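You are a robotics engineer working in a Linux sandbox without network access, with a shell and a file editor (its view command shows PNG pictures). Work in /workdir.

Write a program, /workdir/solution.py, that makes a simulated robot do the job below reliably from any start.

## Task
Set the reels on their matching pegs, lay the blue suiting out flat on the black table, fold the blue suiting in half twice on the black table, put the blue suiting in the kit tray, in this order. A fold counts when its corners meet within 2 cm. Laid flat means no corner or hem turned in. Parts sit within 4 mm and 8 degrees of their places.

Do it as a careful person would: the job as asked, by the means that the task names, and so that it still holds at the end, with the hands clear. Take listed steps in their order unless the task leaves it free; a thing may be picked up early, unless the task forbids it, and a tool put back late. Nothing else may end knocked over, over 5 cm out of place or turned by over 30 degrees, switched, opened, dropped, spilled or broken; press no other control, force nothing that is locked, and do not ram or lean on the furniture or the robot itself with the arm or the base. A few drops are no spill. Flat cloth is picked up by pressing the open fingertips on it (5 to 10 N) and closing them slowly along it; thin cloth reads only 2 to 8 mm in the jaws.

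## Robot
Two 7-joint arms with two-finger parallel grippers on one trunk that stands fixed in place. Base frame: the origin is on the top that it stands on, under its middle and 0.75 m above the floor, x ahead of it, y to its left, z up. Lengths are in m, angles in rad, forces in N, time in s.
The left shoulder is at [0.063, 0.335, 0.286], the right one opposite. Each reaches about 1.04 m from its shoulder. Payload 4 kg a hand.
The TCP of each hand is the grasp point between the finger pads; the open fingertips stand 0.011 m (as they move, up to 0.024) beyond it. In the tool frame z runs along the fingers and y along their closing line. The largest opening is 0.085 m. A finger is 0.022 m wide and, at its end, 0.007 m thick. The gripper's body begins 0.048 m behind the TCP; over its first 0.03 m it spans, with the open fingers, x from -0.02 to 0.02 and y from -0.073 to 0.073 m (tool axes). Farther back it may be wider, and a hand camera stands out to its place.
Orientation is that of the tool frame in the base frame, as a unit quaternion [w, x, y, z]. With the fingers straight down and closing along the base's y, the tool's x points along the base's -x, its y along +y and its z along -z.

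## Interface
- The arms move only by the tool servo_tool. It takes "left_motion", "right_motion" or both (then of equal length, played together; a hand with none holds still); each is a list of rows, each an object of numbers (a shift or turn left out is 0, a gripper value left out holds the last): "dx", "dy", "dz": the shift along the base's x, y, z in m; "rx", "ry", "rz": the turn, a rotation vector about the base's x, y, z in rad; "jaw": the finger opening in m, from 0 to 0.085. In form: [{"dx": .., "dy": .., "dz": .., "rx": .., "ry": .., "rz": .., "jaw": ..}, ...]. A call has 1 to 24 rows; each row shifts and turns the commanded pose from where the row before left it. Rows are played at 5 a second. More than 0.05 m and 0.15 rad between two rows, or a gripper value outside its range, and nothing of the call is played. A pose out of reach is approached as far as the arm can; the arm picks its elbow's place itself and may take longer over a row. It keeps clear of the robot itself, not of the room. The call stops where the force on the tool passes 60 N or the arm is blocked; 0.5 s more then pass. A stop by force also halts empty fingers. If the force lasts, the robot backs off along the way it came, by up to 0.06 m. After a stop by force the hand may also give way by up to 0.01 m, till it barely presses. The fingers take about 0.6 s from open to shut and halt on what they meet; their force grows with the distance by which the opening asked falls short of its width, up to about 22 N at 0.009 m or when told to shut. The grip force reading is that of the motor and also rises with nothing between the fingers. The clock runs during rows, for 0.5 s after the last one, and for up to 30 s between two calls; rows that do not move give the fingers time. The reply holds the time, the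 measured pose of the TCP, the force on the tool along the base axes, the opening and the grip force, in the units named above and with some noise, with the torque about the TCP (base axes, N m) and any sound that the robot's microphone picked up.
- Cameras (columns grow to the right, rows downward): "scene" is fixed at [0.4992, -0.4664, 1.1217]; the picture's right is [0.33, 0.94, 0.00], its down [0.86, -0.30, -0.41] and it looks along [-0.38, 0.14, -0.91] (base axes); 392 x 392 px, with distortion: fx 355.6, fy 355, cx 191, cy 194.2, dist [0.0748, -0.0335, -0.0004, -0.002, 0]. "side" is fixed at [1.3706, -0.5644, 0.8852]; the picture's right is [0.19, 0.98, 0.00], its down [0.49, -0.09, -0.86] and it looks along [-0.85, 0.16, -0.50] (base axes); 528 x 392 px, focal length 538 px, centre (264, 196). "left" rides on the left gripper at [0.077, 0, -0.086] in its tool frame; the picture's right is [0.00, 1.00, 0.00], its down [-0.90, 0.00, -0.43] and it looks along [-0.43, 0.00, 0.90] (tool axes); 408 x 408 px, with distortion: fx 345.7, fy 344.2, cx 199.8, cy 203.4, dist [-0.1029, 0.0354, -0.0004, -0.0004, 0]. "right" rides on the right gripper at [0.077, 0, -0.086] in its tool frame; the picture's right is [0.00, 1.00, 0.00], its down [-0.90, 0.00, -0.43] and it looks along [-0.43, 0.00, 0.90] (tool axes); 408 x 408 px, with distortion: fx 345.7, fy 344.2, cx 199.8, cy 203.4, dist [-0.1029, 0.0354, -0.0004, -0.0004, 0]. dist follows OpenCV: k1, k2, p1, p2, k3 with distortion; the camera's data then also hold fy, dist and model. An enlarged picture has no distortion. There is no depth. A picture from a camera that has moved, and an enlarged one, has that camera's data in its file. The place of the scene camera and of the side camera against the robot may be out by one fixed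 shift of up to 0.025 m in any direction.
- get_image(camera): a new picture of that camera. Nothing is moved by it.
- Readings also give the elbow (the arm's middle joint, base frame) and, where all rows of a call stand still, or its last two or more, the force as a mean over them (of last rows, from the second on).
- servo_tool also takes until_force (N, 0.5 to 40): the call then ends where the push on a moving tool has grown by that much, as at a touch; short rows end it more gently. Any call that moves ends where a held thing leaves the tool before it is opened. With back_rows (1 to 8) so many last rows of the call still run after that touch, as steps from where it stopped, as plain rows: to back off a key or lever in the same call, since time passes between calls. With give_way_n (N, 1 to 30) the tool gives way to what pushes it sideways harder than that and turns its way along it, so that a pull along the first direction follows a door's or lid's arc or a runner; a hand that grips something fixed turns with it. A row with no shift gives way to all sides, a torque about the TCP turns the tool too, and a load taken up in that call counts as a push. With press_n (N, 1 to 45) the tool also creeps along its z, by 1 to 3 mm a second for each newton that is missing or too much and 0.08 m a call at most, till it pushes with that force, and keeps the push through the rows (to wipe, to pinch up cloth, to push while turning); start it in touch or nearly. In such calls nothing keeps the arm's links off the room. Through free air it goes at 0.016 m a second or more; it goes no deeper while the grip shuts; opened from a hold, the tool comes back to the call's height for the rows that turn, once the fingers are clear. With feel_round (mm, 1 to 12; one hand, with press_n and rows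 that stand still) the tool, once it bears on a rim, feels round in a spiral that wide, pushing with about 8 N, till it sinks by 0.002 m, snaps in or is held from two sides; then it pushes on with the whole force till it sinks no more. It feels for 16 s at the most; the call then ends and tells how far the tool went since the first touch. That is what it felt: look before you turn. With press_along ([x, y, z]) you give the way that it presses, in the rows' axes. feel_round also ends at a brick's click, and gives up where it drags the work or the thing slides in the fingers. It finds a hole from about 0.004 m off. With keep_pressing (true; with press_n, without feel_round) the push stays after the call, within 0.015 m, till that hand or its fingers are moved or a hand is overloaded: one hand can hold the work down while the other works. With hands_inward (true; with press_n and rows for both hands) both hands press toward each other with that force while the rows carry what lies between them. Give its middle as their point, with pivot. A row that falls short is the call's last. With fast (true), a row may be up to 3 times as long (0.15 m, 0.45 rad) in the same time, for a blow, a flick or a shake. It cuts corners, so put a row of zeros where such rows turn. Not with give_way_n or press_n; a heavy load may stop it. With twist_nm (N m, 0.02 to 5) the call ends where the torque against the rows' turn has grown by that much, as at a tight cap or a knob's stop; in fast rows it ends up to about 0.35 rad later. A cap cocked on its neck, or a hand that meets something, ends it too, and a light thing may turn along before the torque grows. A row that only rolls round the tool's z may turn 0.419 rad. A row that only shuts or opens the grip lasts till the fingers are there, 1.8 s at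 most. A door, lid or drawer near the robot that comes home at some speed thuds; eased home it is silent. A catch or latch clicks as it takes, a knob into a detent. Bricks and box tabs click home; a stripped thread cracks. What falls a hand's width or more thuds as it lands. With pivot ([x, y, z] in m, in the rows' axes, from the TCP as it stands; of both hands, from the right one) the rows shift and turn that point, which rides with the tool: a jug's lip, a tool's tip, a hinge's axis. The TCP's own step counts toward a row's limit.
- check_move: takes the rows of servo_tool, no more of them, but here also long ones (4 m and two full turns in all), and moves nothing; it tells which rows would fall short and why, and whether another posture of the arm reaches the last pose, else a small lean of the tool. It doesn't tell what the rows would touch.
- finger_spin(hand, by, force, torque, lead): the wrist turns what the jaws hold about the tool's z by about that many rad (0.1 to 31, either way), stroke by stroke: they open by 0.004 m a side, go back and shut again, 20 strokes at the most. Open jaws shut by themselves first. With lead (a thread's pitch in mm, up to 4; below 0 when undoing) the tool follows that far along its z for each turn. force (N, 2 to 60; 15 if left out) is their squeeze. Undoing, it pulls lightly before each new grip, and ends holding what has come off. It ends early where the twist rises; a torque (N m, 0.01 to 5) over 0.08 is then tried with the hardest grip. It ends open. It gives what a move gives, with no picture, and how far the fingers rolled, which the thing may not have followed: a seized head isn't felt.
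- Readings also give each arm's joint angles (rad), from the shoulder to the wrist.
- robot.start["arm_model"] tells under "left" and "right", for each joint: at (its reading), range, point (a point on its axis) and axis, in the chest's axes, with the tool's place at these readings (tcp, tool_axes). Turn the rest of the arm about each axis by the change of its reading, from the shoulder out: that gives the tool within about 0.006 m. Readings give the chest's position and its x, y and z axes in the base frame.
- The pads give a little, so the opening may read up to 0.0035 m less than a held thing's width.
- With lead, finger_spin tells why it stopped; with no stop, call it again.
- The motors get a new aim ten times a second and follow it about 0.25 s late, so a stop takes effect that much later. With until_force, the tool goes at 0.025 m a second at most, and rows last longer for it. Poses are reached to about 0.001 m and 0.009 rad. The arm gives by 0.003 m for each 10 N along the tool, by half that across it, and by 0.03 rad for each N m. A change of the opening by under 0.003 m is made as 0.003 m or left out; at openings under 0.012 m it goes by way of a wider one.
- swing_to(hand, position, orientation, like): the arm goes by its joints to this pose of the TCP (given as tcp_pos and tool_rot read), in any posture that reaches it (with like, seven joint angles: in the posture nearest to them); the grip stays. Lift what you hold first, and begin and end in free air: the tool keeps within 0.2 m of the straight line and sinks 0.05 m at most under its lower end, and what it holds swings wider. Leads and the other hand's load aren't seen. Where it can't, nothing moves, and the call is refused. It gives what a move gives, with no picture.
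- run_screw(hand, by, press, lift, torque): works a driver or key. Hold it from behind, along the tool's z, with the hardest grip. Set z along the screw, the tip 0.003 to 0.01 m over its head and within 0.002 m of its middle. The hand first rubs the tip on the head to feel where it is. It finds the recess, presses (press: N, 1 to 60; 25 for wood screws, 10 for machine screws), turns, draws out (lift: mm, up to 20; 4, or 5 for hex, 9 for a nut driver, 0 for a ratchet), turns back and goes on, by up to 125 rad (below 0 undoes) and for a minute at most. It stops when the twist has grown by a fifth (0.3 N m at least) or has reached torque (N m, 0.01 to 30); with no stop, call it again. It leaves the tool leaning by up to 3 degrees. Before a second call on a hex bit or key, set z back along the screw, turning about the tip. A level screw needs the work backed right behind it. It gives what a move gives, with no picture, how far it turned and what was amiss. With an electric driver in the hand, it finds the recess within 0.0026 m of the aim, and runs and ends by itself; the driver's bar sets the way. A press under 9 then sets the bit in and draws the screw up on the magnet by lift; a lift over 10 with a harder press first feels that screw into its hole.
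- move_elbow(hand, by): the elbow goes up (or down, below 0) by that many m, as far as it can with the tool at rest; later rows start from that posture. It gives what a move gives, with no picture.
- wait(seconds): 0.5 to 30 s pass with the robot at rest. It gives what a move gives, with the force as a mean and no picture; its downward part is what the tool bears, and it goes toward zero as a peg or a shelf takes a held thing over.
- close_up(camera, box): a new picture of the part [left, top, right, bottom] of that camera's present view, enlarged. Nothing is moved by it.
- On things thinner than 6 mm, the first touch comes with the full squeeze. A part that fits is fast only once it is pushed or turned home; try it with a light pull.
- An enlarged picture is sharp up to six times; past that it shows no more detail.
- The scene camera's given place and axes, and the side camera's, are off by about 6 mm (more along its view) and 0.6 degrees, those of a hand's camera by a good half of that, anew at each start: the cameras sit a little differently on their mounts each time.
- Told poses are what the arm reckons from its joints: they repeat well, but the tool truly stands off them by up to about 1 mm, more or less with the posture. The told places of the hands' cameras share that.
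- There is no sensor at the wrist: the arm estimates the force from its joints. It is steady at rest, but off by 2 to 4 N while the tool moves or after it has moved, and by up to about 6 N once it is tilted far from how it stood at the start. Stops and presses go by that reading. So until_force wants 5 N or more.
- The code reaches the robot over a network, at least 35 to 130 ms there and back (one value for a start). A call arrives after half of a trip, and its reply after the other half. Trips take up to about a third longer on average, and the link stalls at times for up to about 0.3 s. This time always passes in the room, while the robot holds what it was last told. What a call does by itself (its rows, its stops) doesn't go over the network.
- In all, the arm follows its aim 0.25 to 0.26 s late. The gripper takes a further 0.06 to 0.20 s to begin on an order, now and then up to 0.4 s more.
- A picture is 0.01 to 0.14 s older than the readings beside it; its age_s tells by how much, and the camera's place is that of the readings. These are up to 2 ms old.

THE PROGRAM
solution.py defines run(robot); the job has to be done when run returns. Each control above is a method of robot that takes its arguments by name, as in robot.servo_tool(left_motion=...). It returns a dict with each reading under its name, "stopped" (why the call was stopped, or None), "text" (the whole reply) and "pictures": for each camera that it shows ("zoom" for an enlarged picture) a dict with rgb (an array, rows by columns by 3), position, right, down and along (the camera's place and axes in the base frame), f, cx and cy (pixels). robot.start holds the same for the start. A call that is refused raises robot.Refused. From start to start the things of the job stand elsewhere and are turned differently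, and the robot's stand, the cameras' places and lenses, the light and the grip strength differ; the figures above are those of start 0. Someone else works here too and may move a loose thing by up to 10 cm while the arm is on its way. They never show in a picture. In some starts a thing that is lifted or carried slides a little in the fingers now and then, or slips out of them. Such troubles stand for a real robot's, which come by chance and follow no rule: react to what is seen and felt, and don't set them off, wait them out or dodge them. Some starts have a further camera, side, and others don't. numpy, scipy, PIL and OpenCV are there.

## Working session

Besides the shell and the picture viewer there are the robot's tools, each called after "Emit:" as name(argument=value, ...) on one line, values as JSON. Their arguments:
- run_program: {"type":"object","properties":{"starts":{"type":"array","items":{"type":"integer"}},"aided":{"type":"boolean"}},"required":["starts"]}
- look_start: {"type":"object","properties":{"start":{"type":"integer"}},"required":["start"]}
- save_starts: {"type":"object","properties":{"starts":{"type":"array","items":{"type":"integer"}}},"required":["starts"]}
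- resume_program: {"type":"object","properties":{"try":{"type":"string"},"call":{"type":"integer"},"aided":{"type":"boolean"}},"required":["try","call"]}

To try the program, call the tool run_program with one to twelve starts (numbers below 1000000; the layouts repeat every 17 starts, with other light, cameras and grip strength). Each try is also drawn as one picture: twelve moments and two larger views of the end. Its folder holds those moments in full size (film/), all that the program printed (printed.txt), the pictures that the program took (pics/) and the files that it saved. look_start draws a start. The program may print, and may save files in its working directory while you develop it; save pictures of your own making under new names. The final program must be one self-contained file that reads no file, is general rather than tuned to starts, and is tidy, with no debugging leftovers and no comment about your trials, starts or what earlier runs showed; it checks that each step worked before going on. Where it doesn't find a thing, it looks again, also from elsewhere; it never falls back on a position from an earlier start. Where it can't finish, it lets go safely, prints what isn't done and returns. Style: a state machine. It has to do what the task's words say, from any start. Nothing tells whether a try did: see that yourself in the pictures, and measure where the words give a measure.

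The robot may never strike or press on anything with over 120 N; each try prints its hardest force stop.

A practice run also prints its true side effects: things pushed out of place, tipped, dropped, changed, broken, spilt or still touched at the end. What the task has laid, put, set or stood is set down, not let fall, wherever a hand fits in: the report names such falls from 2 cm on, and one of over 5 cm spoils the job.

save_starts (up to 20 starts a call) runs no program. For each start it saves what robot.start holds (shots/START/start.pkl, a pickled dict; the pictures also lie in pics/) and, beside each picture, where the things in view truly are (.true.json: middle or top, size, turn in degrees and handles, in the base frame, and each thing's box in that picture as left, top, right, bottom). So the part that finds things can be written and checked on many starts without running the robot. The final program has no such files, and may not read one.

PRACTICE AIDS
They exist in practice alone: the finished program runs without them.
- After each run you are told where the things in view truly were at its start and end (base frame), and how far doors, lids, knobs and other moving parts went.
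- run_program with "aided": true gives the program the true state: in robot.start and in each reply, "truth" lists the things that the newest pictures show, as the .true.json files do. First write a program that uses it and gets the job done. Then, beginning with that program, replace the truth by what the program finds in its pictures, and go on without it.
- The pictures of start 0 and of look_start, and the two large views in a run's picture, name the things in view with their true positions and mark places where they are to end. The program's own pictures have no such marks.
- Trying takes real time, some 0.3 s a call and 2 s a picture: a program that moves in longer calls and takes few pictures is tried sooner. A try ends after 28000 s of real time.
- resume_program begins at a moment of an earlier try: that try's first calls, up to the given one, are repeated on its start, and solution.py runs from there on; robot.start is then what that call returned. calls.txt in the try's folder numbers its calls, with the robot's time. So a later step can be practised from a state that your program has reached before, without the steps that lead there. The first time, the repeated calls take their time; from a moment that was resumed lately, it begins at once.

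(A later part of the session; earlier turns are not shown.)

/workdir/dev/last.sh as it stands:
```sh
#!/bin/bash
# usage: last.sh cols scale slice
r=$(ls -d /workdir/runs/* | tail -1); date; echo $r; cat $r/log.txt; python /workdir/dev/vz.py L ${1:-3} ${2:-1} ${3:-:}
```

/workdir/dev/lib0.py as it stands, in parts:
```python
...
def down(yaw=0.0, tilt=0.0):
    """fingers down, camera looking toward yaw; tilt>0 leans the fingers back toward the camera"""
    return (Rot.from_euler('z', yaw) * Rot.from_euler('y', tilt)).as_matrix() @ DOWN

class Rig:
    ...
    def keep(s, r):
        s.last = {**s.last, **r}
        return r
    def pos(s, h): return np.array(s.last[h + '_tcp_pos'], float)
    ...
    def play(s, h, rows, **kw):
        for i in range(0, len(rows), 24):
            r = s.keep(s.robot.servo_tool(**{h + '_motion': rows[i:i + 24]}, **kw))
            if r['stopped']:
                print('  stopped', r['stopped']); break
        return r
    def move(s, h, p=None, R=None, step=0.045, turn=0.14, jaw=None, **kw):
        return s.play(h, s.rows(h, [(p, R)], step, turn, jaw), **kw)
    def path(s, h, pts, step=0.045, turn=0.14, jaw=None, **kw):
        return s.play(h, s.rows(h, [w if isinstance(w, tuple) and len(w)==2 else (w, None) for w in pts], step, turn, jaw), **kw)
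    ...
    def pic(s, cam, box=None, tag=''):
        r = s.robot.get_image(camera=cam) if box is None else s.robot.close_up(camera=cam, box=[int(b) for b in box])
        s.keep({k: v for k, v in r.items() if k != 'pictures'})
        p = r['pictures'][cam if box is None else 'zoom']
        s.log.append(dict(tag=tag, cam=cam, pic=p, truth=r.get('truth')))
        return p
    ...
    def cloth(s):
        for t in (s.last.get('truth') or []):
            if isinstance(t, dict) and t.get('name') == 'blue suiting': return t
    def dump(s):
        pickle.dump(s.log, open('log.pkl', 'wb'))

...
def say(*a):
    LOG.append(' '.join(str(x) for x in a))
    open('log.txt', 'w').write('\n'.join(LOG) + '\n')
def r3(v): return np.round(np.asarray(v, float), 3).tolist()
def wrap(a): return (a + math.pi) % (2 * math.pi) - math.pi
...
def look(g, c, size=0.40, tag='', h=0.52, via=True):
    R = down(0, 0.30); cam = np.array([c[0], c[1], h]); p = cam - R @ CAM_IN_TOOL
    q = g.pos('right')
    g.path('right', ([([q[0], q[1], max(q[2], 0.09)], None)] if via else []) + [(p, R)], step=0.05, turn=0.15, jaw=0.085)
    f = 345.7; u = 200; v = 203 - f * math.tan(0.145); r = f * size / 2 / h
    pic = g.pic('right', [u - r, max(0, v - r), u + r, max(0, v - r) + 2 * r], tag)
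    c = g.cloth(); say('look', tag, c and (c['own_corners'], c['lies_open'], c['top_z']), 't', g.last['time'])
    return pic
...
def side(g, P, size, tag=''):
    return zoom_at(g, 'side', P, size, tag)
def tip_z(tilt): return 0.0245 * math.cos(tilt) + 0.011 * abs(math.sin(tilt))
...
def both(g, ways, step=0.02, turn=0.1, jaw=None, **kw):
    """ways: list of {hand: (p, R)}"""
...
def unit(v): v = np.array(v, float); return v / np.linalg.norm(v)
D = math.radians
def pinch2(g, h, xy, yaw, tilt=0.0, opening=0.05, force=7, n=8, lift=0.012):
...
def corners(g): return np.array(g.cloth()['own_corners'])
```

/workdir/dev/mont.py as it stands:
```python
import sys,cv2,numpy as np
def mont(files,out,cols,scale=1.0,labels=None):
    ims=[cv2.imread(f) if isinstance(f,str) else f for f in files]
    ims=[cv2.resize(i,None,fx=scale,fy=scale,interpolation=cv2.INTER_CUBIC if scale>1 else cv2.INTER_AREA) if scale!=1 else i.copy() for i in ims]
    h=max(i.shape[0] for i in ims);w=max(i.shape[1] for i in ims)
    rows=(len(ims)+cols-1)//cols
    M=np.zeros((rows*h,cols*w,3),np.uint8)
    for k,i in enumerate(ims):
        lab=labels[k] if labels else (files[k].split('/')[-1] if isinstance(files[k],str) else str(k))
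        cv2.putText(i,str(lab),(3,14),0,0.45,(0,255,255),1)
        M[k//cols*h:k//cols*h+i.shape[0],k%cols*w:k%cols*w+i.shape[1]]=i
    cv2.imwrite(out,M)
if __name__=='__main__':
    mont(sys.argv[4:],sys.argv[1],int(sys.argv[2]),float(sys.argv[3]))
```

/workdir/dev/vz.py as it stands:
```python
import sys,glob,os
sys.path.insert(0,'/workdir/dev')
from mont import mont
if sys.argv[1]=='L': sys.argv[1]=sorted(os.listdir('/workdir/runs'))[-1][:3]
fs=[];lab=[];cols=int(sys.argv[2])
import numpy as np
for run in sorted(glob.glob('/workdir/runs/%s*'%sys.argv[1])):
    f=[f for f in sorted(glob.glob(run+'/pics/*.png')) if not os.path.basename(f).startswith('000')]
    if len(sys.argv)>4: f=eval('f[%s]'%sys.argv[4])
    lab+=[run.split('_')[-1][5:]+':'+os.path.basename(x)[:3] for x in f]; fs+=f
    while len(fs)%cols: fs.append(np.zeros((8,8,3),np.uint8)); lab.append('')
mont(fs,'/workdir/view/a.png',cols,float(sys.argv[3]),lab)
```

View /workdir/view/a.png

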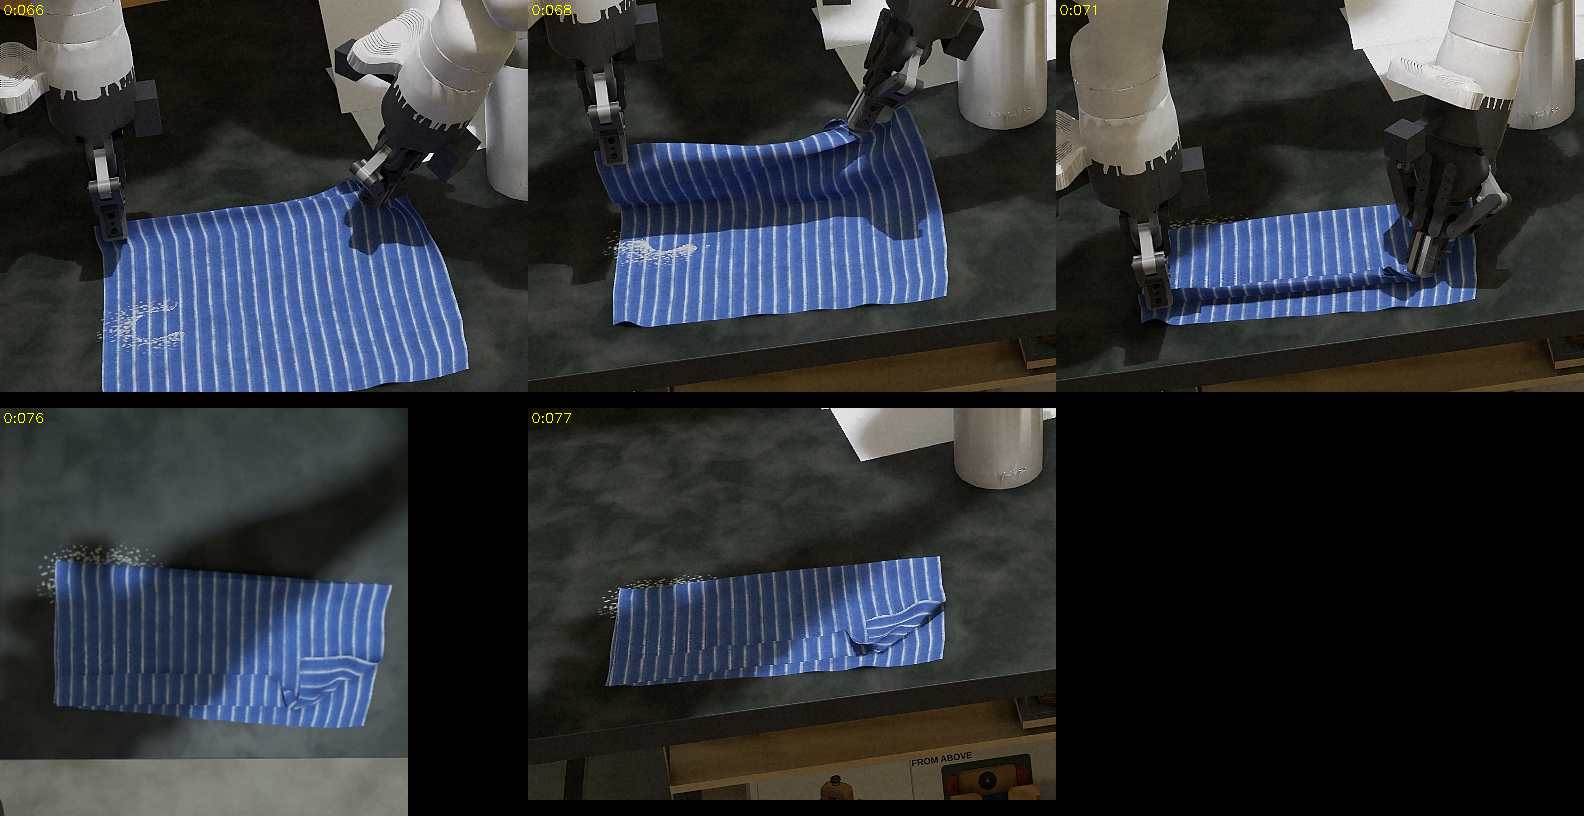

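```bash
cd /workdir; cat > dev/e12.py <<'EOF'
def run(robot):
    g = Rig(robot); g.keep(robot.wait(seconds=0.5))
    g.cams={'side':g.pic('side')}
    C=corners(g)[:,:2]; m=C.mean(0)
    ex=unit(C[3]+C[2]-C[0]-C[1]); ey=np.array([-ex[1],ex[0]]); a=math.atan2(ex[1],ex[0])
    w=0.04
    PR=(C[0]+C[3])/2+ey*0.025
    PL=(C[1]+C[2])/2-ey*0.025
    pinch2(g,'right',PR,a+D(90),0,w)
    g.path('left',[([0.36,-0.30,0.22],down(D(80),D(30))),([0.22,-0.46,0.12],None)],jaw=w)
    pinch2(g,'left',PL,a+D(90),D(30),w)
    side(g,[0.2,-0.6,0.03],0.35)
    def at(dx,z): return {'left':([*(PL+ex*dx),z],None),'right':([*(PR+ex*dx),z],None)}
    both(g,[at(0,0.08),at(-0.03,0.165)],step=0.02)
    side(g,[0.2,-0.57,0.07],0.35); say(g.cloth()['own_corners'])
    both(g,[at(0.0,0.13),at(0.06,0.07),at(0.125,0.033)],step=0.015)
    side(g,[0.25,-0.57,0.05],0.35); say(g.cloth()['own_corners'])
    rel=[{'jaw':0.02},{'dx':0.015,'dz':0.003},{'dx':0.015,'dz':0.02},{'dz':0.04}]
    g.keep(robot.servo_tool(left_motion=rel,right_motion=rel))
    g.move('left',[0.45,-0.15,0.25])
    look(g,[0.25,-0.58],0.36,'folded')
    C=corners(g)[:,:2]
    # second fold
    ends=[(C[0]+C[3])/2,(C[1]+C[2])/2]; u=unit(ends[1]-ends[0]); n=np.array([u[1],-u[0]])
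    P=(ends[0]+ends[1])/2+n*0.069
    pinch2(g,'right',P,math.atan2(n[1],n[0]),0,0.05)
    g.path('right',[[*P,0.08],[*(P-u*0.03),0.17]],step=0.02)
    side(g,[*P,0.07],0.3); say(g.cloth()['own_corners'])
    g.path('right',[[*P,0.13],[*(P+u*0.06),0.07],[*(P+u*0.13),0.035]],step=0.015)
    side(g,[*P,0.05],0.3); say(g.cloth()['own_corners'])
    g.play('right',[{'jaw':0.025},{'dy':0.015,'dz':0.003},{'dy':0.015,'dz':0.02},{'dz':0.04}])
    look(g,P+u*0.06,0.3,'folded2')
    g.dump()
EOF
cat dev/lib0.py dev/e12.py > solution.py
```

```text
(no output)
```

Emit:
resume_program(try="runs/013_start0", call=37, aided=true)

```text
start 0: the program ran to its end; ended at 144 s after 31 calls; force stops 0; side effects: none; picture: runs/015_start0/film.png
truly, at the start (base frame, m): kit tray middle [0.19, -0.056, 0.02], turned -4.0 degrees; cream thread reel middle [0.235, -0.129, 0.031], turned -4.0 degrees; teal thread reel middle [0.131, -0.114, 0.031], turned -4.0 degrees; orange thread reel middle [0.149, -0.033, 0.031], turned -4.0 degrees; purple thread reel middle [0.246, -0.048, 0.031], turned -4.0 degrees; blue suiting middle [0.043, -0.79, 0.013], its own corners [[-0.052, -0.8, 0.0], [-0.028, -0.708, 0.0], [0.006, -0.696, 0.003], [0.137, -0.892, 0.0]], 33% lying open; black table top [-0.057, -0.129, 0.0], turned 90.0 degrees; kit tray top [0.188, -0.086, 0.005], turned -4.0 degrees
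truly, at the end (base frame, m): kit tray middle [0.19, -0.056, 0.02], turned -4.0 degrees; cream thread reel middle [0.235, -0.129, 0.031], turned -4.0 degrees; teal thread reel middle [0.131, -0.114, 0.031], turned -4.0 degrees; orange thread reel middle [0.149, -0.033, 0.031], turned -4.0 degrees; purple thread reel middle [0.246, -0.048, 0.031], turned -4.0 degrees; blue suiting middle [0.281, -0.5, 0.005], its own corners [[0.217, -0.579, 0.013], [0.241, -0.568, 0.0], [0.227, -0.575, 0.0], [0.224, -0.574, 0.01]], 25% lying open; black table top [-0.057, -0.129, 0.0], turned 90.0 degrees; kit tray top [0.188, -0.086, 0.005], turned -4.0 degrees
```

```bash
cd /workdir; dev/last.sh 4 0.8 -7:; tail -32 runs/015*/calls.txt | tr '\n' ';'
```

```text
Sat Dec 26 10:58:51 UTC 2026
/workdir/runs/015_start0
pinch right [0.212, -0.699] at [0.212, -0.7, 0.023] 8.7 0.0254 gap 0.0056 0.002 t 92.5
pinch left [0.208, -0.469] at [0.208, -0.471, 0.026] 6.0 0.0276 gap 0.006 0.0016 t 109.0
both err [-0.0, 0.001, -0.002] [0.0, -0.0, -0.0] gaps 0.0016 0.002 F [1.3, 2.7, -3.1] [1.8, -0.4, -2.4]
[[0.173, -0.729, 0.008], [0.185, -0.45, 0.01], [0.19, -0.442, 0.009], [0.186, -0.726, 0.013]]
both err [0.001, -0.001, 0.0] [0.0, -0.0, -0.0] gaps 0.0016 0.002 F [0.1, 0.9, -2.1] [0.0, 0.7, 1.0]
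[[0.206, -0.718, 0.0], [0.208, -0.433, 0.0], [0.236, -0.428, 0.0], [0.222, -0.705, 0.0]]
look folded ([[0.206, -0.718, 0.0], [0.208, -0.433, 0.0], [0.236, -0.428, 0.0], [0.222, -0.705, 0.0]], 0.52, 0.012) t 124.3
pinch right [0.287, -0.573] at [0.288, -0.573, 0.022] 7.8 0.0257 gap 0.0032 0.0032 t 132.8
[[0.214, -0.608, 0.011], [0.243, -0.586, 0.014], [0.235, -0.598, 0.006], [0.225, -0.609, 0.012]]
[[0.217, -0.579, 0.013], [0.241, -0.568, 0.0], [0.227, -0.575, 0.0], [0.224, -0.574, 0.01]]
look folded2 ([[0.217, -0.579, 0.013], [0.241, -0.568, 0.0], [0.227, -0.575, 0.0], [0.224, -0.574, 0.01]], 0.25, 0.023) t 144.1
37 76.8 s close_up;38 77.9 s wait;39 77.9 s get_image;40 81.1 s servo_tool;41 82.5 s servo_tool;42 91.0 s servo_tool;43 92.5 s servo_tool;44 96.5 s servo_tool;45 97.6 s servo_tool;46 99.0 s servo_tool;47 107.5 s servo_tool;48 109.0 s servo_tool;49 109.1 s close_up;50 111.4 s servo_tool;51 111.5 s close_up;52 115.2 s servo_tool;53 115.2 s close_up;54 117.8 s servo_tool;55 120.7 s servo_tool;56 124.3 s servo_tool;57 124.3 s close_up;58 126.5 s servo_tool;59 127.9 s servo_tool;60 131.8 s servo_tool;61 132.8 s servo_tool;62 135.0 s servo_tool;63 135.0 s close_up;64 139.6 s servo_tool;65 139.6 s close_up;66 141.4 s servo_tool;67 144.1 s servo_tool;68 144.2 s close_up;
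```

View /workdir/view/a.png

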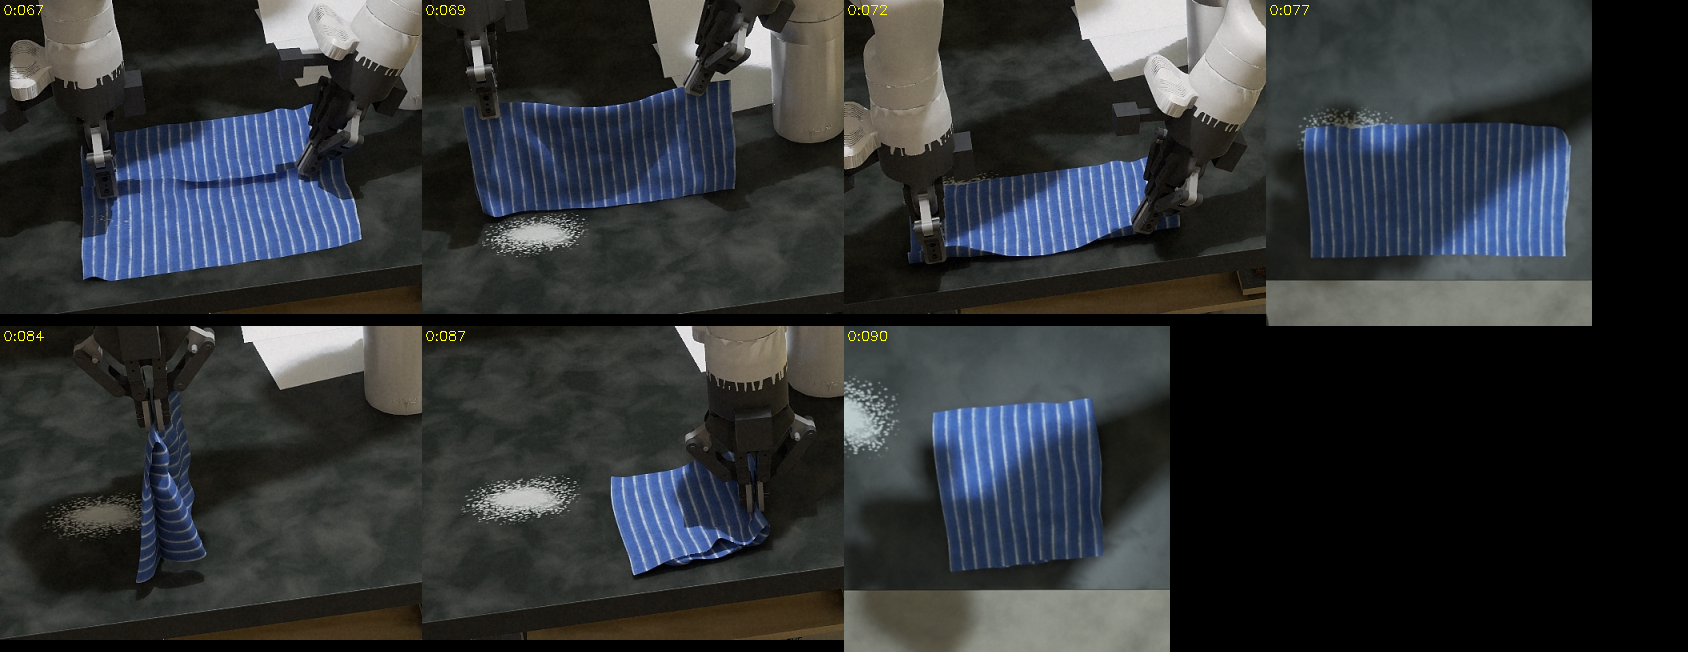

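```bash
cd /workdir
cat > dev/e13.py <<'EOF'
def rel(g):
    C=corners(g); return r3((C-C.mean(0))[:,:2]*1000), r3(C[:,2])
def run(robot):
    g = Rig(robot); g.keep(robot.wait(seconds=0.5))
    g.cams={'side':g.pic('side')}
    say(rel(g))
    # A: near the fold, closing across it
    P=np.array([0.285,-0.462]); u=np.array([0,1.])
    pinch2(g,'right',P,0,0,0.04)
    g.path('right',[[*(P-u*0.01),0.08],[*(P-u*0.06),0.19],[*(P-u*0.25),0.19]],step=0.025)
    P=P-u*0.25
    side(g,[*P,0.09],0.3); say(g.cloth()['own_corners'])
    g.path('right',[[*(P+u*0.04),0.14],[*(P+u*0.10),0.07],[*(P+u*0.17),0.035]],step=0.015)
    side(g,[*(P+u*0.1),0.04],0.3); say(g.cloth()['own_corners'])
    g.play('right',[{'jaw':0.025},{'dy':0.015,'dz':0.003},{'dy':0.015,'dz':0.02},{'dz':0.04}])
    look(g,P+u*0.1,0.3,'A'); say(rel(g))
    # B: in the middle
    P=np.array(g.cloth()['centre'][:2])
    pinch2(g,'right',P,0,0,0.04)
    g.path('right',[[*P,0.14],[*(P-u*0.05),0.14]],step=0.025)
    P=P-u*0.05
    side(g,[*P,0.07],0.3); say(g.cloth()['own_corners'])
    g.path('right',[[*P,0.032]],step=0.015)
    side(g,[*P,0.04],0.3); say(g.cloth()['own_corners'])
    g.play('right',[{'jaw':0.0}]*2,press_n=5); g.play('right',[{'jaw':j} for j in (0.01,0.02,0.03,0.04,0.05)],press_n=5)
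    g.play('right',[{'dz':0.03}]*2)
    look(g,P,0.3,'B'); say(rel(g))
    g.dump()
EOF
cat dev/lib0.py dev/e13.py > solution.py
```

```text
(no output)
```

Emit:
resume_program(try="runs/015_start0", call=68, aided=true)

```text
start 0: the program ran to its end; ended at 196 s after 26 calls; force stops 0; side effects: none; picture: runs/016_start0/film.png
truly, at the start (base frame, m): kit tray middle [0.19, -0.056, 0.02], turned -4.0 degrees; cream thread reel middle [0.235, -0.129, 0.031], turned -4.0 degrees; teal thread reel middle [0.131, -0.114, 0.031], turned -4.0 degrees; orange thread reel middle [0.149, -0.033, 0.031], turned -4.0 degrees; purple thread reel middle [0.246, -0.048, 0.031], turned -4.0 degrees; blue suiting middle [0.043, -0.79, 0.013], its own corners [[-0.052, -0.8, 0.0], [-0.028, -0.708, 0.0], [0.006, -0.696, 0.003], [0.137, -0.892, 0.0]], 33% lying open; black table top [-0.057, -0.129, 0.0], turned 90.0 degrees; kit tray top [0.188, -0.086, 0.005], turned -4.0 degrees
truly, at the end (base frame, m): kit tray middle [0.19, -0.056, 0.02], turned -4.0 degrees; cream thread reel middle [0.235, -0.129, 0.031], turned -4.0 degrees; teal thread reel middle [0.131, -0.114, 0.031], turned -4.0 degrees; orange thread reel middle [0.149, -0.033, 0.031], turned -4.0 degrees; purple thread reel middle [0.246, -0.048, 0.031], turned -4.0 degrees; blue suiting middle [0.282, -0.601, 0.008], its own corners [[0.219, -0.687, 0.005], [0.238, -0.655, 0.009], [0.214, -0.64, 0.0], [0.212, -0.624, 0.01]], 23% lying open; black table top [-0.057, -0.129, 0.0], turned 90.0 degrees; kit tray top [0.188, -0.086, 0.005], turned -4.0 degrees
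```

```bash
cd /workdir; dev/last.sh 3 0.8 -6:
```

```text
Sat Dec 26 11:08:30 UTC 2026
/workdir/runs/016_start0
([[-10.25, -5.0], [13.75, 6.0], [-0.25, -1.0], [-3.25, 0.0]], [0.013, 0.0, 0.0, 0.01])
pinch right [0.285, -0.462] at [0.284, -0.462, 0.025] 7.0 0.0264 gap 0.0064 0.0032 t 159.2
[[0.204, -0.736, 0.076], [0.248, -0.699, 0.012], [0.219, -0.726, 0.058], [0.218, -0.739, 0.069]]
[[0.203, -0.634, 0.014], [0.241, -0.66, 0.009], [0.22, -0.638, 0.0], [0.217, -0.637, 0.019]]
look A ([[0.203, -0.634, 0.014], [0.242, -0.66, 0.009], [0.22, -0.638, 0.0], [0.217, -0.636, 0.019]], 0.25, 0.028) t 171.8
([[-17.5, 8.0], [21.5, -18.0], [-0.5, 4.0], [-3.5, 6.0]], [0.014, 0.009, 0.0, 0.019])
pinch right [0.28, -0.579] at [0.28, -0.579, 0.025] 6.7 0.0263 gap 0.002 0.002 t 185.2
[[0.214, -0.656, 0.073], [0.24, -0.656, 0.009], [0.217, -0.632, 0.0], [0.216, -0.629, 0.023]]
[[0.253, -0.692, 0.0], [0.239, -0.655, 0.01], [0.217, -0.634, 0.0], [0.216, -0.63, 0.022]]
look B ([[0.219, -0.687, 0.005], [0.238, -0.655, 0.009], [0.214, -0.64, 0.0], [0.212, -0.624, 0.01]], 0.23, 0.032) t 195.7
([[-1.75, -35.5], [17.25, -3.5], [-6.75, 11.5], [-8.75, 27.5]], [0.005, 0.009, 0.0, 0.01])
```

View /workdir/view/a.png

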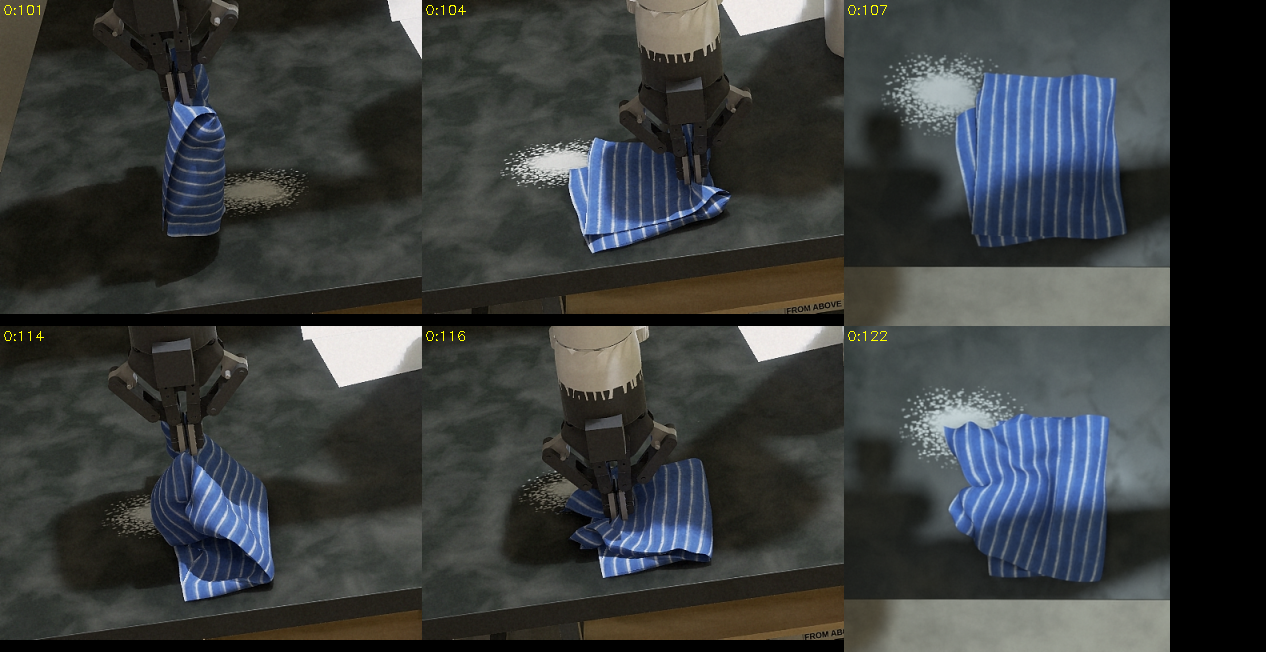

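```bash
cd /workdir
cat >> dev/lib0.py <<'EOF'
def pinch3(g, h, xy, yaw, tilt=0.0, opening=0.045, force=7, n=9, lift=0.014):
    R = down(yaw, tilt)
    g.path(h, [([xy[0], xy[1], 0.08], R), ([xy[0], xy[1], tip_z(tilt) - 0.003], None)], jaw=opening, step=0.05, turn=0.15)
    t0 = g.last['time']
    g.play(h, [{'jaw': opening}] * 3, press_n=force, press_along=[0, 0, -1]); p1 = g.pos(h); f1 = g.last[h + '_ft_force'][2]
    g.play(h, [{'jaw': float(j), 'rz': 0.001 * (-1) ** i} for i, j in enumerate(np.linspace(opening, 0, n + 1)[1:])] + [{'rz': 0.001}], press_n=force, press_along=[0, 0, -1])
    g0 = g.last[h + '_finger_gap']; z2 = g.pos(h)[2]
    if lift: g.play(h, [{'dz': lift / 2}] * 2)
    say('pinch', h, r3(xy), 'z', p1[2], f1, z2, 'gap', g0, g.last[h + '_finger_gap'], 'dt', round(g.last['time'] - t0, 1))
    return g.last[h + '_finger_gap']
def blue(rgb):
    f = cv2.GaussianBlur(rgb.astype(np.float32), (0, 0), 1.2)
    m = ((f[..., 2] - 0.5 * (f[..., 0] + f[..., 1])) / (f.sum(-1) + 30) > 0.085).astype(np.uint8)
    m = cv2.morphologyEx(m, cv2.MORPH_CLOSE, np.ones((5, 5), np.uint8))
    return m
def outline(pic):
    m = blue(pic['rgb']); cs, _ = cv2.findContours(m, cv2.RETR_EXTERNAL, cv2.CHAIN_APPROX_NONE)
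    c = max(cs, key=cv2.contourArea)[:, 0].astype(float)
    d = np.array(pic['along']) + np.outer((c[:, 0] - pic['cx']) / pic['f'], pic['right']) + np.outer((c[:, 1] - pic['cy']) / pic['f'], pic['down'])
    return (pic['position'] + d * (-pic['position'][2] / d[:, 2])[:, None])[:, :2]
def corner_dirs(pic, c, r=0.045):
    O = outline(pic); i = np.argmin(np.linalg.norm(O - c, axis=1)); n = len(O); out = []
    for s in (1, -1):
        k = i
        while np.linalg.norm(O[k % n] - O[i]) < r: k += s
        out.append(unit(O[k % n] - O[i]))
    return O[i], out
def ang(v): return math.atan2(v[1], v[0])
def turn_to(g, h, p, yaw0, yaw1, tilt=0.0):
    n = max(1, math.ceil(abs(yaw1 - yaw0) / 1.5)); a = g.pos(h)
    return [(a + (np.array(p) - a) * k / n, down(yaw0 + (yaw1 - yaw0) * k / n, tilt)) for k in range(1, n + 1)]
EOF
cat > dev/e14.py <<'EOF'
def run(robot):
    g = Rig(robot)
    import random
    v = int(round(robot.start['right_tcp_pos'][0] * 1e4)) % 4
    say('variant', v)
    pic = look(g, [0.06, -0.76], 0.46, 'start', via=False)
    k = 3
    S = np.array([0.08, -0.86]); E = np.array([0.31, -0.46]); aE = ang(E - S)
    for it in range(3):
        C = corners(g)[:, :2]
        tip, (d1, d2) = corner_dirs(pic, C[k]); b = unit(d1 + d2)
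        if np.linalg.norm(tip - C[k]) > 0.02: say('corner hidden'); break
        if v == 0: P = tip + b * 0.032; closing = ang(b) + math.pi / 2
        elif v in (1, 3): P = tip + b * 0.036; closing = ang(b)
        else:
            n = np.array([-d1[1], d1[0]]); n = n if n @ d2 > 0 else -n
            P = tip + d1 * 0.06 + n * 0.027; closing = ang(n); b = n
        turn = wrap(aE - ang(-b))
        yaw = closing - math.pi / 2
        yaw = min((yaw + j * math.pi for j in range(-3, 4)), key=lambda y: abs(y + turn / 2 - 1.2))
        for t in range(2):
            if pinch3(g, 'right', P, yaw) > 0.001: break
        H = 0.42 if v != 3 else 0.2
        m = np.array(g.cloth()['centre'][:2])
        g.path('right', [[*(P + (m - P) * 0.5), H * 0.6]], step=0.04)
        g.path('right', turn_to(g, 'right', [*S, H + 0.02], yaw, yaw + turn), step=0.04)
        g.path('right', [[*(S + (E - S) * 0.9), 0.05], [*E, 0.033]], step=0.03)
        g.play('right', [{'jaw': 0.04}, {'dz': 0.03}, {'dz': 0.03}])
        pic = look(g, [0.2, -0.64], 0.48, 'laid')
        k = (k + 2) % 4
    g.dump()
EOF
cat dev/lib0.py dev/e14.py > solution.py
python - <<'EOF'
import pickle
for s in range(17):
    st=pickle.load(open(f'/workdir/shots/{s}/start.pkl','rb')); print(s,int(round(st['right_tcp_pos'][0]*1e4))%4,end='; ')
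EOF
```

```text
0 2; 1 1; 2 2; 3 1; 4 2; 5 0; 6 2; 7 0; 8 0; 9 2; 10 1; 11 1; 12 0; 13 2; 14 3; 15 2; 16 2; 
```

Emit:
run_program(starts=[1,2,3,4,5,7,8,9,10,14], aided=true)

```text
start 1: the program ran to its end; ended at 78 s after 32 calls; force stops 0; side effects: none; picture: runs/017_start1/film.png
truly, at the start (base frame, m): kit tray middle [0.199, -0.074, 0.02], turned 3.0 degrees; cream thread reel middle [0.252, -0.142, 0.031], turned 3.0 degrees; teal thread reel middle [0.147, -0.139, 0.031], turned 3.0 degrees; orange thread reel middle [0.156, -0.056, 0.031], turned 3.0 degrees; purple thread reel middle [0.254, -0.06, 0.031], turned 3.0 degrees; blue suiting middle [0.022, -0.807, 0.014], its own corners [[-0.07, -0.821, 0.0], [-0.02, -0.708, 0.0], [-0.008, -0.748, 0.003], [0.1, -0.916, 0.0]], 28% lying open; black table top [-0.057, -0.128, 0.0], turned 90.0 degrees; kit tray top [0.2, -0.105, 0.005], turned 3.0 degrees
truly, at the end (base frame, m): kit tray middle [0.199, -0.074, 0.02], turned 3.0 degrees; cream thread reel middle [0.252, -0.142, 0.031], turned 3.0 degrees; teal thread reel middle [0.147, -0.139, 0.031], turned 3.0 degrees; orange thread reel middle [0.156, -0.056, 0.031], turned 3.0 degrees; purple thread reel middle [0.254, -0.06, 0.031], turned 3.0 degrees; blue suiting middle [0.26, -0.565, 0.009], its own corners [[0.292, -0.575, 0.0], [0.222, -0.685, 0.002], [0.126, -0.575, 0.017], [0.298, -0.483, 0.003]], 44% lying open; black table top [-0.057, -0.128, 0.0], turned 90.0 degrees; kit tray top [0.2, -0.105, 0.005], turned 3.0 degrees

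start 2: the program ran to its end; ended at 75 s after 32 calls; force stops 0; side effects: none; picture: runs/017_start2/film.png
truly, at the start (base frame, m): kit tray middle [0.221, -0.154, 0.02], turned 89.0 degrees; cream thread reel middle [0.292, -0.105, 0.031], turned 89.0 degrees; teal thread reel middle [0.283, -0.21, 0.031], turned 89.0 degrees; orange thread reel middle [0.201, -0.196, 0.031], turned 89.0 degrees; purple thread reel middle [0.21, -0.098, 0.031], turned 89.0 degrees; blue suiting middle [0.09, -0.758, 0.013], its own corners [[0.03, -0.821, 0.004], [0.01, -0.695, 0.014], [0.05, -0.722, 0.02], [0.215, -0.829, 0.0]], 32% lying open; black table top [-0.057, -0.129, 0.0], turned 90.0 degrees; kit tray top [0.252, -0.155, 0.005], turned 89.0 degrees
truly, at the end (base frame, m): kit tray middle [0.221, -0.154, 0.02], turned 89.0 degrees; cream thread reel middle [0.292, -0.105, 0.031], turned 89.0 degrees; teal thread reel middle [0.283, -0.21, 0.031], turned 89.0 degrees; orange thread reel middle [0.201, -0.196, 0.031], turned 89.0 degrees; purple thread reel middle [0.21, -0.098, 0.031], turned 89.0 degrees; blue suiting middle [0.269, -0.581, 0.007], its own corners [[0.224, -0.66, 0.0], [0.206, -0.742, 0.005], [0.147, -0.466, 0.007], [0.281, -0.484, 0.0]], 56% lying open; black table top [-0.057, -0.129, 0.0], turned 90.0 degrees; kit tray top [0.252, -0.155, 0.005], turned 89.0 degrees

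start 3: the program ran to its end; ended at 27 s after 12 calls; force stops 0; side effects: none; picture: runs/017_start3/film.png
truly, at the start (base frame, m): kit tray middle [0.226, -0.1, 0.02], turned 172.0 degrees; cream thread reel middle [0.186, -0.024, 0.031], turned 172.0 degrees; teal thread reel middle [0.289, -0.047, 0.031], turned 172.0 degrees; orange thread reel middle [0.264, -0.126, 0.031], turned 172.0 degrees; purple thread reel middle [0.168, -0.104, 0.031], turned 172.0 degrees; blue suiting middle [0.095, -0.826, 0.014], its own corners [[0.005, -0.848, 0.002], [0.021, -0.738, 0.0], [0.055, -0.762, 0.001], [0.211, -0.891, 0.0]], 29% lying open; black table top [-0.057, -0.128, 0.0], turned 90.0 degrees; kit tray top [0.23, -0.07, 0.005], turned 172.0 degrees
truly, at the end (base frame, m): kit tray middle [0.226, -0.1, 0.02], turned 172.0 degrees; cream thread reel middle [0.186, -0.024, 0.031], turned 172.0 degrees; teal thread reel middle [0.289, -0.047, 0.031], turned 172.0 degrees; orange thread reel middle [0.264, -0.126, 0.031], turned 172.0 degrees; purple thread reel middle [0.168, -0.104, 0.031], turned 172.0 degrees; blue suiting middle [0.234, -0.58, 0.007], its own corners [[0.326, -0.717, 0.0], [0.16, -0.671, 0.001], [0.145, -0.615, 0.014], [0.311, -0.478, 0.0]], 52% lying open; black table top [-0.057, -0.128, 0.0], turned 90.0 degrees; kit tray top [0.23, -0.07, 0.005], turned 172.0 degrees

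start 4: the program ran to its end; ended at 78 s after 32 calls; force stops 0; side effects: none; picture: runs/017_start4/film.png
truly, at the start (base frame, m): kit tray middle [0.22, -0.071, 0.02], turned -2.0 degrees; cream thread reel middle [0.268, -0.142, 0.031], turned -2.0 degrees; teal thread reel middle [0.163, -0.131, 0.031], turned -2.0 degrees; orange thread reel middle [0.179, -0.049, 0.031], turned -2.0 degrees; purple thread reel middle [0.276, -0.06, 0.031], turned -2.0 degrees; blue suiting middle [0.092, -0.765, 0.012], its own corners [[0.01, -0.77, 0.0], [0.044, -0.674, 0.0], [0.104, -0.668, 0.036], [0.184, -0.881, 0.0]], 37% lying open; black table top [-0.057, -0.128, 0.0], turned 90.0 degrees; kit tray top [0.219, -0.101, 0.005], turned -2.0 degrees
truly, at the end (base frame, m): kit tray middle [0.22, -0.071, 0.02], turned -2.0 degrees; cream thread reel middle [0.268, -0.142, 0.031], turned -2.0 degrees; teal thread reel middle [0.163, -0.131, 0.031], turned -2.0 degrees; orange thread reel middle [0.179, -0.049, 0.031], turned -2.0 degrees; purple thread reel middle [0.276, -0.06, 0.031], turned -2.0 degrees; blue suiting middle [0.248, -0.554, 0.007], its own corners [[0.208, -0.672, 0.001], [0.196, -0.708, 0.001], [0.175, -0.559, 0.0], [0.328, -0.447, 0.011]], 39% lying open; black table top [-0.057, -0.128, 0.0], turned 90.0 degrees; kit tray top [0.219, -0.101, 0.005], turned -2.0 degrees

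start 5: the program ran to its end; ended at 71 s after 36 calls; force stops 0; side effects: none; picture: runs/017_start5/film.png
truly, at the start (base frame, m): kit tray middle [0.237, -0.074, 0.02], turned 9.0 degrees; cream thread reel middle [0.297, -0.135, 0.031], turned 9.0 degrees; teal thread reel middle [0.193, -0.144, 0.031], turned 9.0 degrees; orange thread reel middle [0.192, -0.061, 0.031], turned 9.0 degrees; purple thread reel middle [0.29, -0.053, 0.031], turned 9.0 degrees; blue suiting middle [0.078, -0.795, 0.015], its own corners [[-0.015, -0.844, 0.019], [0.003, -0.724, 0.018], [0.042, -0.719, 0.0], [0.184, -0.871, 0.0]], 29% lying open; black table top [-0.057, -0.128, 0.0], turned 90.0 degrees; kit tray top [0.242, -0.104, 0.005], turned 9.0 degrees
truly, at the end (base frame, m): kit tray middle [0.237, -0.074, 0.02], turned 9.0 degrees; cream thread reel middle [0.297, -0.135, 0.031], turned 9.0 degrees; teal thread reel middle [0.193, -0.144, 0.031], turned 9.0 degrees; orange thread reel middle [0.192, -0.061, 0.031], turned 9.0 degrees; purple thread reel middle [0.29, -0.053, 0.031], turned 9.0 degrees; blue suiting middle [0.234, -0.584, 0.009], its own corners [[0.263, -0.586, 0.0], [0.111, -0.717, 0.002], [0.235, -0.619, 0.0], [0.332, -0.43, 0.0]], 41% lying open; black table top [-0.057, -0.128, 0.0], turned 90.0 degrees; kit tray top [0.242, -0.104, 0.005], turned 9.0 degrees

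start 7: the program ran to its end; ended at 72 s after 32 calls; force stops 0; side effects: none; picture: runs/017_start7/film.png
truly, at the start (base frame, m): kit tray middle [0.19, -0.018, 0.02], turned -174.0 degrees; cream thread reel middle [0.133, 0.046, 0.031], turned -174.0 degrees; teal thread reel middle [0.238, 0.05, 0.031], turned -174.0 degrees; orange thread reel middle [0.234, -0.033, 0.031], turned -174.0 degrees; purple thread reel middle [0.136, -0.036, 0.031], turned -174.0 degrees; blue suiting middle [0.013, -0.764, 0.014], its own corners [[-0.054, -0.803, 0.0], [-0.077, -0.708, 0.022], [-0.045, -0.712, 0.002], [0.139, -0.829, 0.0]], 29% lying open; black table top [-0.057, -0.128, 0.0], turned 90.0 degrees; kit tray top [0.187, 0.012, 0.005], turned -174.0 degrees
truly, at the end (base frame, m): kit tray middle [0.19, -0.018, 0.02], turned -174.0 degrees; cream thread reel middle [0.133, 0.046, 0.031], turned -174.0 degrees; teal thread reel middle [0.238, 0.05, 0.031], turned -174.0 degrees; orange thread reel middle [0.234, -0.033, 0.031], turned -174.0 degrees; purple thread reel middle [0.136, -0.036, 0.031], turned -174.0 degrees; blue suiting middle [0.226, -0.594, 0.01], its own corners [[0.243, -0.59, 0.0], [0.112, -0.671, 0.0], [0.218, -0.607, 0.0], [0.3, -0.448, 0.0]], 35% lying open; black table top [-0.057, -0.128, 0.0], turned 90.0 degrees; kit tray top [0.187, 0.012, 0.005], turned -174.0 degrees

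start 8: the program ran to its end; ended at 66 s after 32 calls; force stops 0; side effects: none; picture: runs/017_start8/film.png
truly, at the start (base frame, m): kit tray middle [0.21, -0.091, 0.02], turned 165.0 degrees; cream thread reel middle [0.181, -0.01, 0.031], turned 165.0 degrees; teal thread reel middle [0.28, -0.045, 0.031], turned 165.0 degrees; orange thread reel middle [0.246, -0.121, 0.031], turned 165.0 degrees; purple thread reel middle [0.153, -0.088, 0.031], turned 165.0 degrees; blue suiting middle [0.03, -0.778, 0.014], its own corners [[-0.055, -0.815, 0.008], [-0.048, -0.7, 0.02], [-0.013, -0.707, 0.0], [0.144, -0.828, 0.0]], 27% lying open; black table top [-0.057, -0.128, 0.0], turned 90.0 degrees; kit tray top [0.218, -0.061, 0.005], turned 165.0 degrees
truly, at the end (base frame, m): kit tray middle [0.21, -0.091, 0.02], turned 165.0 degrees; cream thread reel middle [0.181, -0.01, 0.031], turned 165.0 degrees; teal thread reel middle [0.28, -0.045, 0.031], turned 165.0 degrees; orange thread reel middle [0.246, -0.121, 0.031], turned 165.0 degrees; purple thread reel middle [0.153, -0.088, 0.031], turned 165.0 degrees; blue suiting middle [0.228, -0.602, 0.01], its own corners [[0.21, -0.613, 0.013], [0.13, -0.727, 0.0], [0.244, -0.593, 0.0], [0.322, -0.44, 0.0]], 43% lying open; black table top [-0.057, -0.128, 0.0], turned 90.0 degrees; kit tray top [0.218, -0.061, 0.005], turned 165.0 degrees

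start 9: the program ran to its end; ended at 81 s after 36 calls; force stops 0; side effects: none; picture: runs/017_start9/film.png
truly, at the start (base frame, m): kit tray middle [0.235, -0.069, 0.02], turned -8.0 degrees; cream thread reel middle [0.274, -0.146, 0.031], turned -8.0 degrees; teal thread reel middle [0.171, -0.122, 0.031], turned -8.0 degrees; orange thread reel middle [0.196, -0.043, 0.031], turned -8.0 degrees; purple thread reel middle [0.292, -0.065, 0.031], turned -8.0 degrees; blue suiting middle [0.091, -0.721, 0.015], its own corners [[0.005, -0.743, 0.01], [0.025, -0.647, 0.023], [0.046, -0.659, 0.004], [0.211, -0.792, 0.0]], 28% lying open; black table top [-0.057, -0.129, 0.0], turned 90.0 degrees; kit tray top [0.231, -0.099, 0.005], turned -8.0 degrees
truly, at the end (base frame, m): kit tray middle [0.235, -0.069, 0.02], turned -8.0 degrees; cream thread reel middle [0.274, -0.146, 0.031], turned -8.0 degrees; teal thread reel middle [0.171, -0.122, 0.031], turned -8.0 degrees; orange thread reel middle [0.196, -0.043, 0.031], turned -8.0 degrees; purple thread reel middle [0.292, -0.065, 0.031], turned -8.0 degrees; blue suiting middle [0.289, -0.545, 0.007], its own corners [[0.228, -0.692, 0.003], [0.201, -0.609, 0.001], [0.251, -0.419, 0.0], [0.348, -0.496, 0.0]], 34% lying open; black table top [-0.057, -0.129, 0.0], turned 90.0 degrees; kit tray top [0.231, -0.099, 0.005], turned -8.0 degrees

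start 10: the program ran to its end; ended at 83 s after 32 calls; force stops 0; side effects: none; picture: runs/017_start10/film.png
truly, at the start (base frame, m): kit tray middle [0.232, -0.001, 0.02], turned 5.0 degrees; cream thread reel middle [0.289, -0.066, 0.031], turned 5.0 degrees; teal thread reel middle [0.183, -0.068, 0.031], turned 5.0 degrees; orange thread reel middle [0.189, 0.015, 0.031], turned 5.0 degrees; purple thread reel middle [0.287, 0.016, 0.031], turned 5.0 degrees; blue suiting middle [0.02, -0.748, 0.014], its own corners [[-0.062, -0.771, 0.0], [-0.028, -0.649, 0.0], [-0.01, -0.704, 0.012], [0.107, -0.856, 0.0]], 30% lying open; black table top [-0.057, -0.129, 0.0], turned 90.0 degrees; kit tray top [0.235, -0.032, 0.005], turned 5.0 degrees
truly, at the end (base frame, m): kit tray middle [0.232, -0.001, 0.02], turned 5.0 degrees; cream thread reel middle [0.289, -0.066, 0.031], turned 5.0 degrees; teal thread reel middle [0.183, -0.068, 0.031], turned 5.0 degrees; orange thread reel middle [0.189, 0.015, 0.031], turned 5.0 degrees; purple thread reel middle [0.287, 0.016, 0.031], turned 5.0 degrees; blue suiting middle [0.249, -0.58, 0.009], its own corners [[0.246, -0.588, 0.009], [0.219, -0.712, 0.0], [0.206, -0.626, 0.016], [0.329, -0.44, 0.001]], 40% lying open; black table top [-0.057, -0.129, 0.0], turned 90.0 degrees; kit tray top [0.235, -0.032, 0.005], turned 5.0 degrees

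start 14: the program ran to its end; ended at 72 s after 32 calls; force stops 0; side effects: none; picture: runs/017_start14/film.png
truly, at the start (base frame, m): kit tray middle [0.193, -0.047, 0.02], turned 8.0 degrees; cream thread reel middle [0.252, -0.109, 0.031], turned 8.0 degrees; teal thread reel middle [0.147, -0.116, 0.031], turned 8.0 degrees; orange thread reel middle [0.149, -0.033, 0.031], turned 8.0 degrees; purple thread reel middle [0.247, -0.027, 0.031], turned 8.0 degrees; blue suiting middle [0.05, -0.819, 0.014], its own corners [[-0.032, -0.841, 0.003], [-0.03, -0.749, 0.012], [-0.005, -0.76, 0.01], [0.165, -0.864, 0.001]], 28% lying open; black table top [-0.057, -0.129, 0.0], turned 90.0 degrees; kit tray top [0.197, -0.077, 0.005], turned 8.0 degrees
truly, at the end (base frame, m): kit tray middle [0.193, -0.047, 0.02], turned 8.0 degrees; cream thread reel middle [0.252, -0.109, 0.031], turned 8.0 degrees; teal thread reel middle [0.147, -0.116, 0.031], turned 8.0 degrees; orange thread reel middle [0.149, -0.033, 0.031], turned 8.0 degrees; purple thread reel middle [0.247, -0.027, 0.031], turned 8.0 degrees; blue suiting middle [0.24, -0.57, 0.009], its own corners [[0.176, -0.616, 0.001], [0.184, -0.58, 0.0], [0.257, -0.646, 0.001], [0.318, -0.442, 0.002]], 32% lying open; black table top [-0.057, -0.129, 0.0], turned 90.0 degrees; kit tray top [0.197, -0.077, 0.005], turned 8.0 degrees
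```

```bash
cd /workdir; for r in runs/017*; do echo $r; grep -E "variant|pinch|hidden" $r/log.txt | cut -c1-110; done; python dev/vz.py 017 4 0.5; python - <<'EOF'
import cv2,numpy as np
a=cv2.imread('/workdir/view/a.png'); h=a.shape[0]//2
cv2.imwrite('/workdir/view/a.png',np.hstack([a[:h],a[h:2*h]]))
EOF
```

```text
runs/017_start1
variant 1
pinch right [0.08, -0.877] z 0.023 6.4 0.0254 gap 0.0048 0.002 dt 5.1
pinch right [0.247, -0.684] z 0.0236 6.5 0.026 gap 0.0036 0.0024 dt 5.2
pinch right [0.186, -0.64] z 0.023 6.8 0.0252 gap 0.002 0.002 dt 4.7
runs/017_start10
variant 1
pinch right [0.086, -0.821] z 0.0228 7.1 0.0252 gap 0.0019 0.0019 dt 5.6
pinch right [0.202, -0.74] z 0.0229 7.8 0.0252 gap 0.0048 0.0019 dt 5.4
pinch right [0.127, -0.688] z 0.0226 7.0 0.0252 gap 0.0019 0.0019 dt 4.9
runs/017_start14
variant 3
pinch right [0.131, -0.852] z 0.0233 7.4 0.0256 gap 0.0019 0.0019 dt 4.8
pinch right [0.128, -0.699] z 0.023 7.7 0.0255 gap 0.0015 0.0015 dt 4.7
pinch right [0.307, -0.634] z 0.0229 7.5 0.0255 gap 0.0019 0.0019 dt 4.7
runs/017_start2
variant 2
pinch right [0.178, -0.769] z 0.0228 6.3 0.0251 gap 0.0016 0.0016 dt 4.7
pinch right [0.222, -0.702] z 0.0227 6.9 0.0252 gap 0.0016 0.0016 dt 4.7
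pinch right [0.163, -0.655] z 0.0227 6.1 0.0249 gap 0.0016 0.0016 dt 4.7
runs/017_start3
variant 1
pinch right [0.177, -0.875] z 0.0224 7.4 0.0252 gap 0.002 0.002 dt 5.4
corner hidden
runs/017_start4
variant 2
pinch right [0.174, -0.814] z 0.0231 7.3 0.0255 gap 0.002 0.002 dt 5.5
pinch right [0.132, -0.646] z 0.0229 7.7 0.0253 gap 0.0016 0.0016 dt 4.7
pinch right [0.15, -0.612] z 0.0234 4.9 0.026 gap 0.0036 0.0016 dt 5.2
runs/017_start5
variant 0
pinch right [0.158, -0.856] z 0.0228 6.7 0.0252 gap 0.0017 0.0017 dt 4.8
pinch right [0.134, -0.71] z 0.0893 0.9 0.0746 gap 0.0 0.0 dt 4.6
pinch right [0.134, -0.71] z 0.081 -0.2 0.0592 gap 0.0 0.0 dt 4.6
pinch right [0.294, -0.476] z 0.0215 7.6 0.0249 gap 0.0095 0.0031 dt 5.2
runs/017_start7
variant 0
pinch right [0.113, -0.812] z 0.0226 6.1 0.0249 gap 0.0016 0.0016 dt 4.9
pinch right [0.121, -0.65] z 0.023 5.6 0.0262 gap 0.0036 0.0023 dt 5.4
pinch right [0.271, -0.656] z 0.0223 6.0 0.0247 gap 0.002 0.002 dt 4.9
runs/017_start8
variant 0
pinch right [0.116, -0.816] z 0.0232 7.3 0.0253 gap 0.0021 0.0021 dt 4.9
pinch right [0.114, -0.706] z 0.0231 6.5 0.0257 gap 0.0033 0.0021 dt 5.8
pinch right [0.277, -0.479] z 0.0217 8.4 0.0241 gap 0.0015 0.0015 dt 4.8
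runs/017_start9
variant 2
pinch right [0.161, -0.74] z 0.0236 6.4 0.0261 gap 0.0067 0.002 dt 6.0
pinch right [0.237, -0.65] z 0.0229 7.1 0.0255 gap 0.0 0.0 dt 4.7
pinch right [0.237, -0.65] z 0.0234 7.2 0.0257 gap 0.002 0.002 dt 4.7
pinch right [0.197, -0.656] z 0.0226 6.5 0.0252 gap 0.0027 0.002 dt 5.2
```

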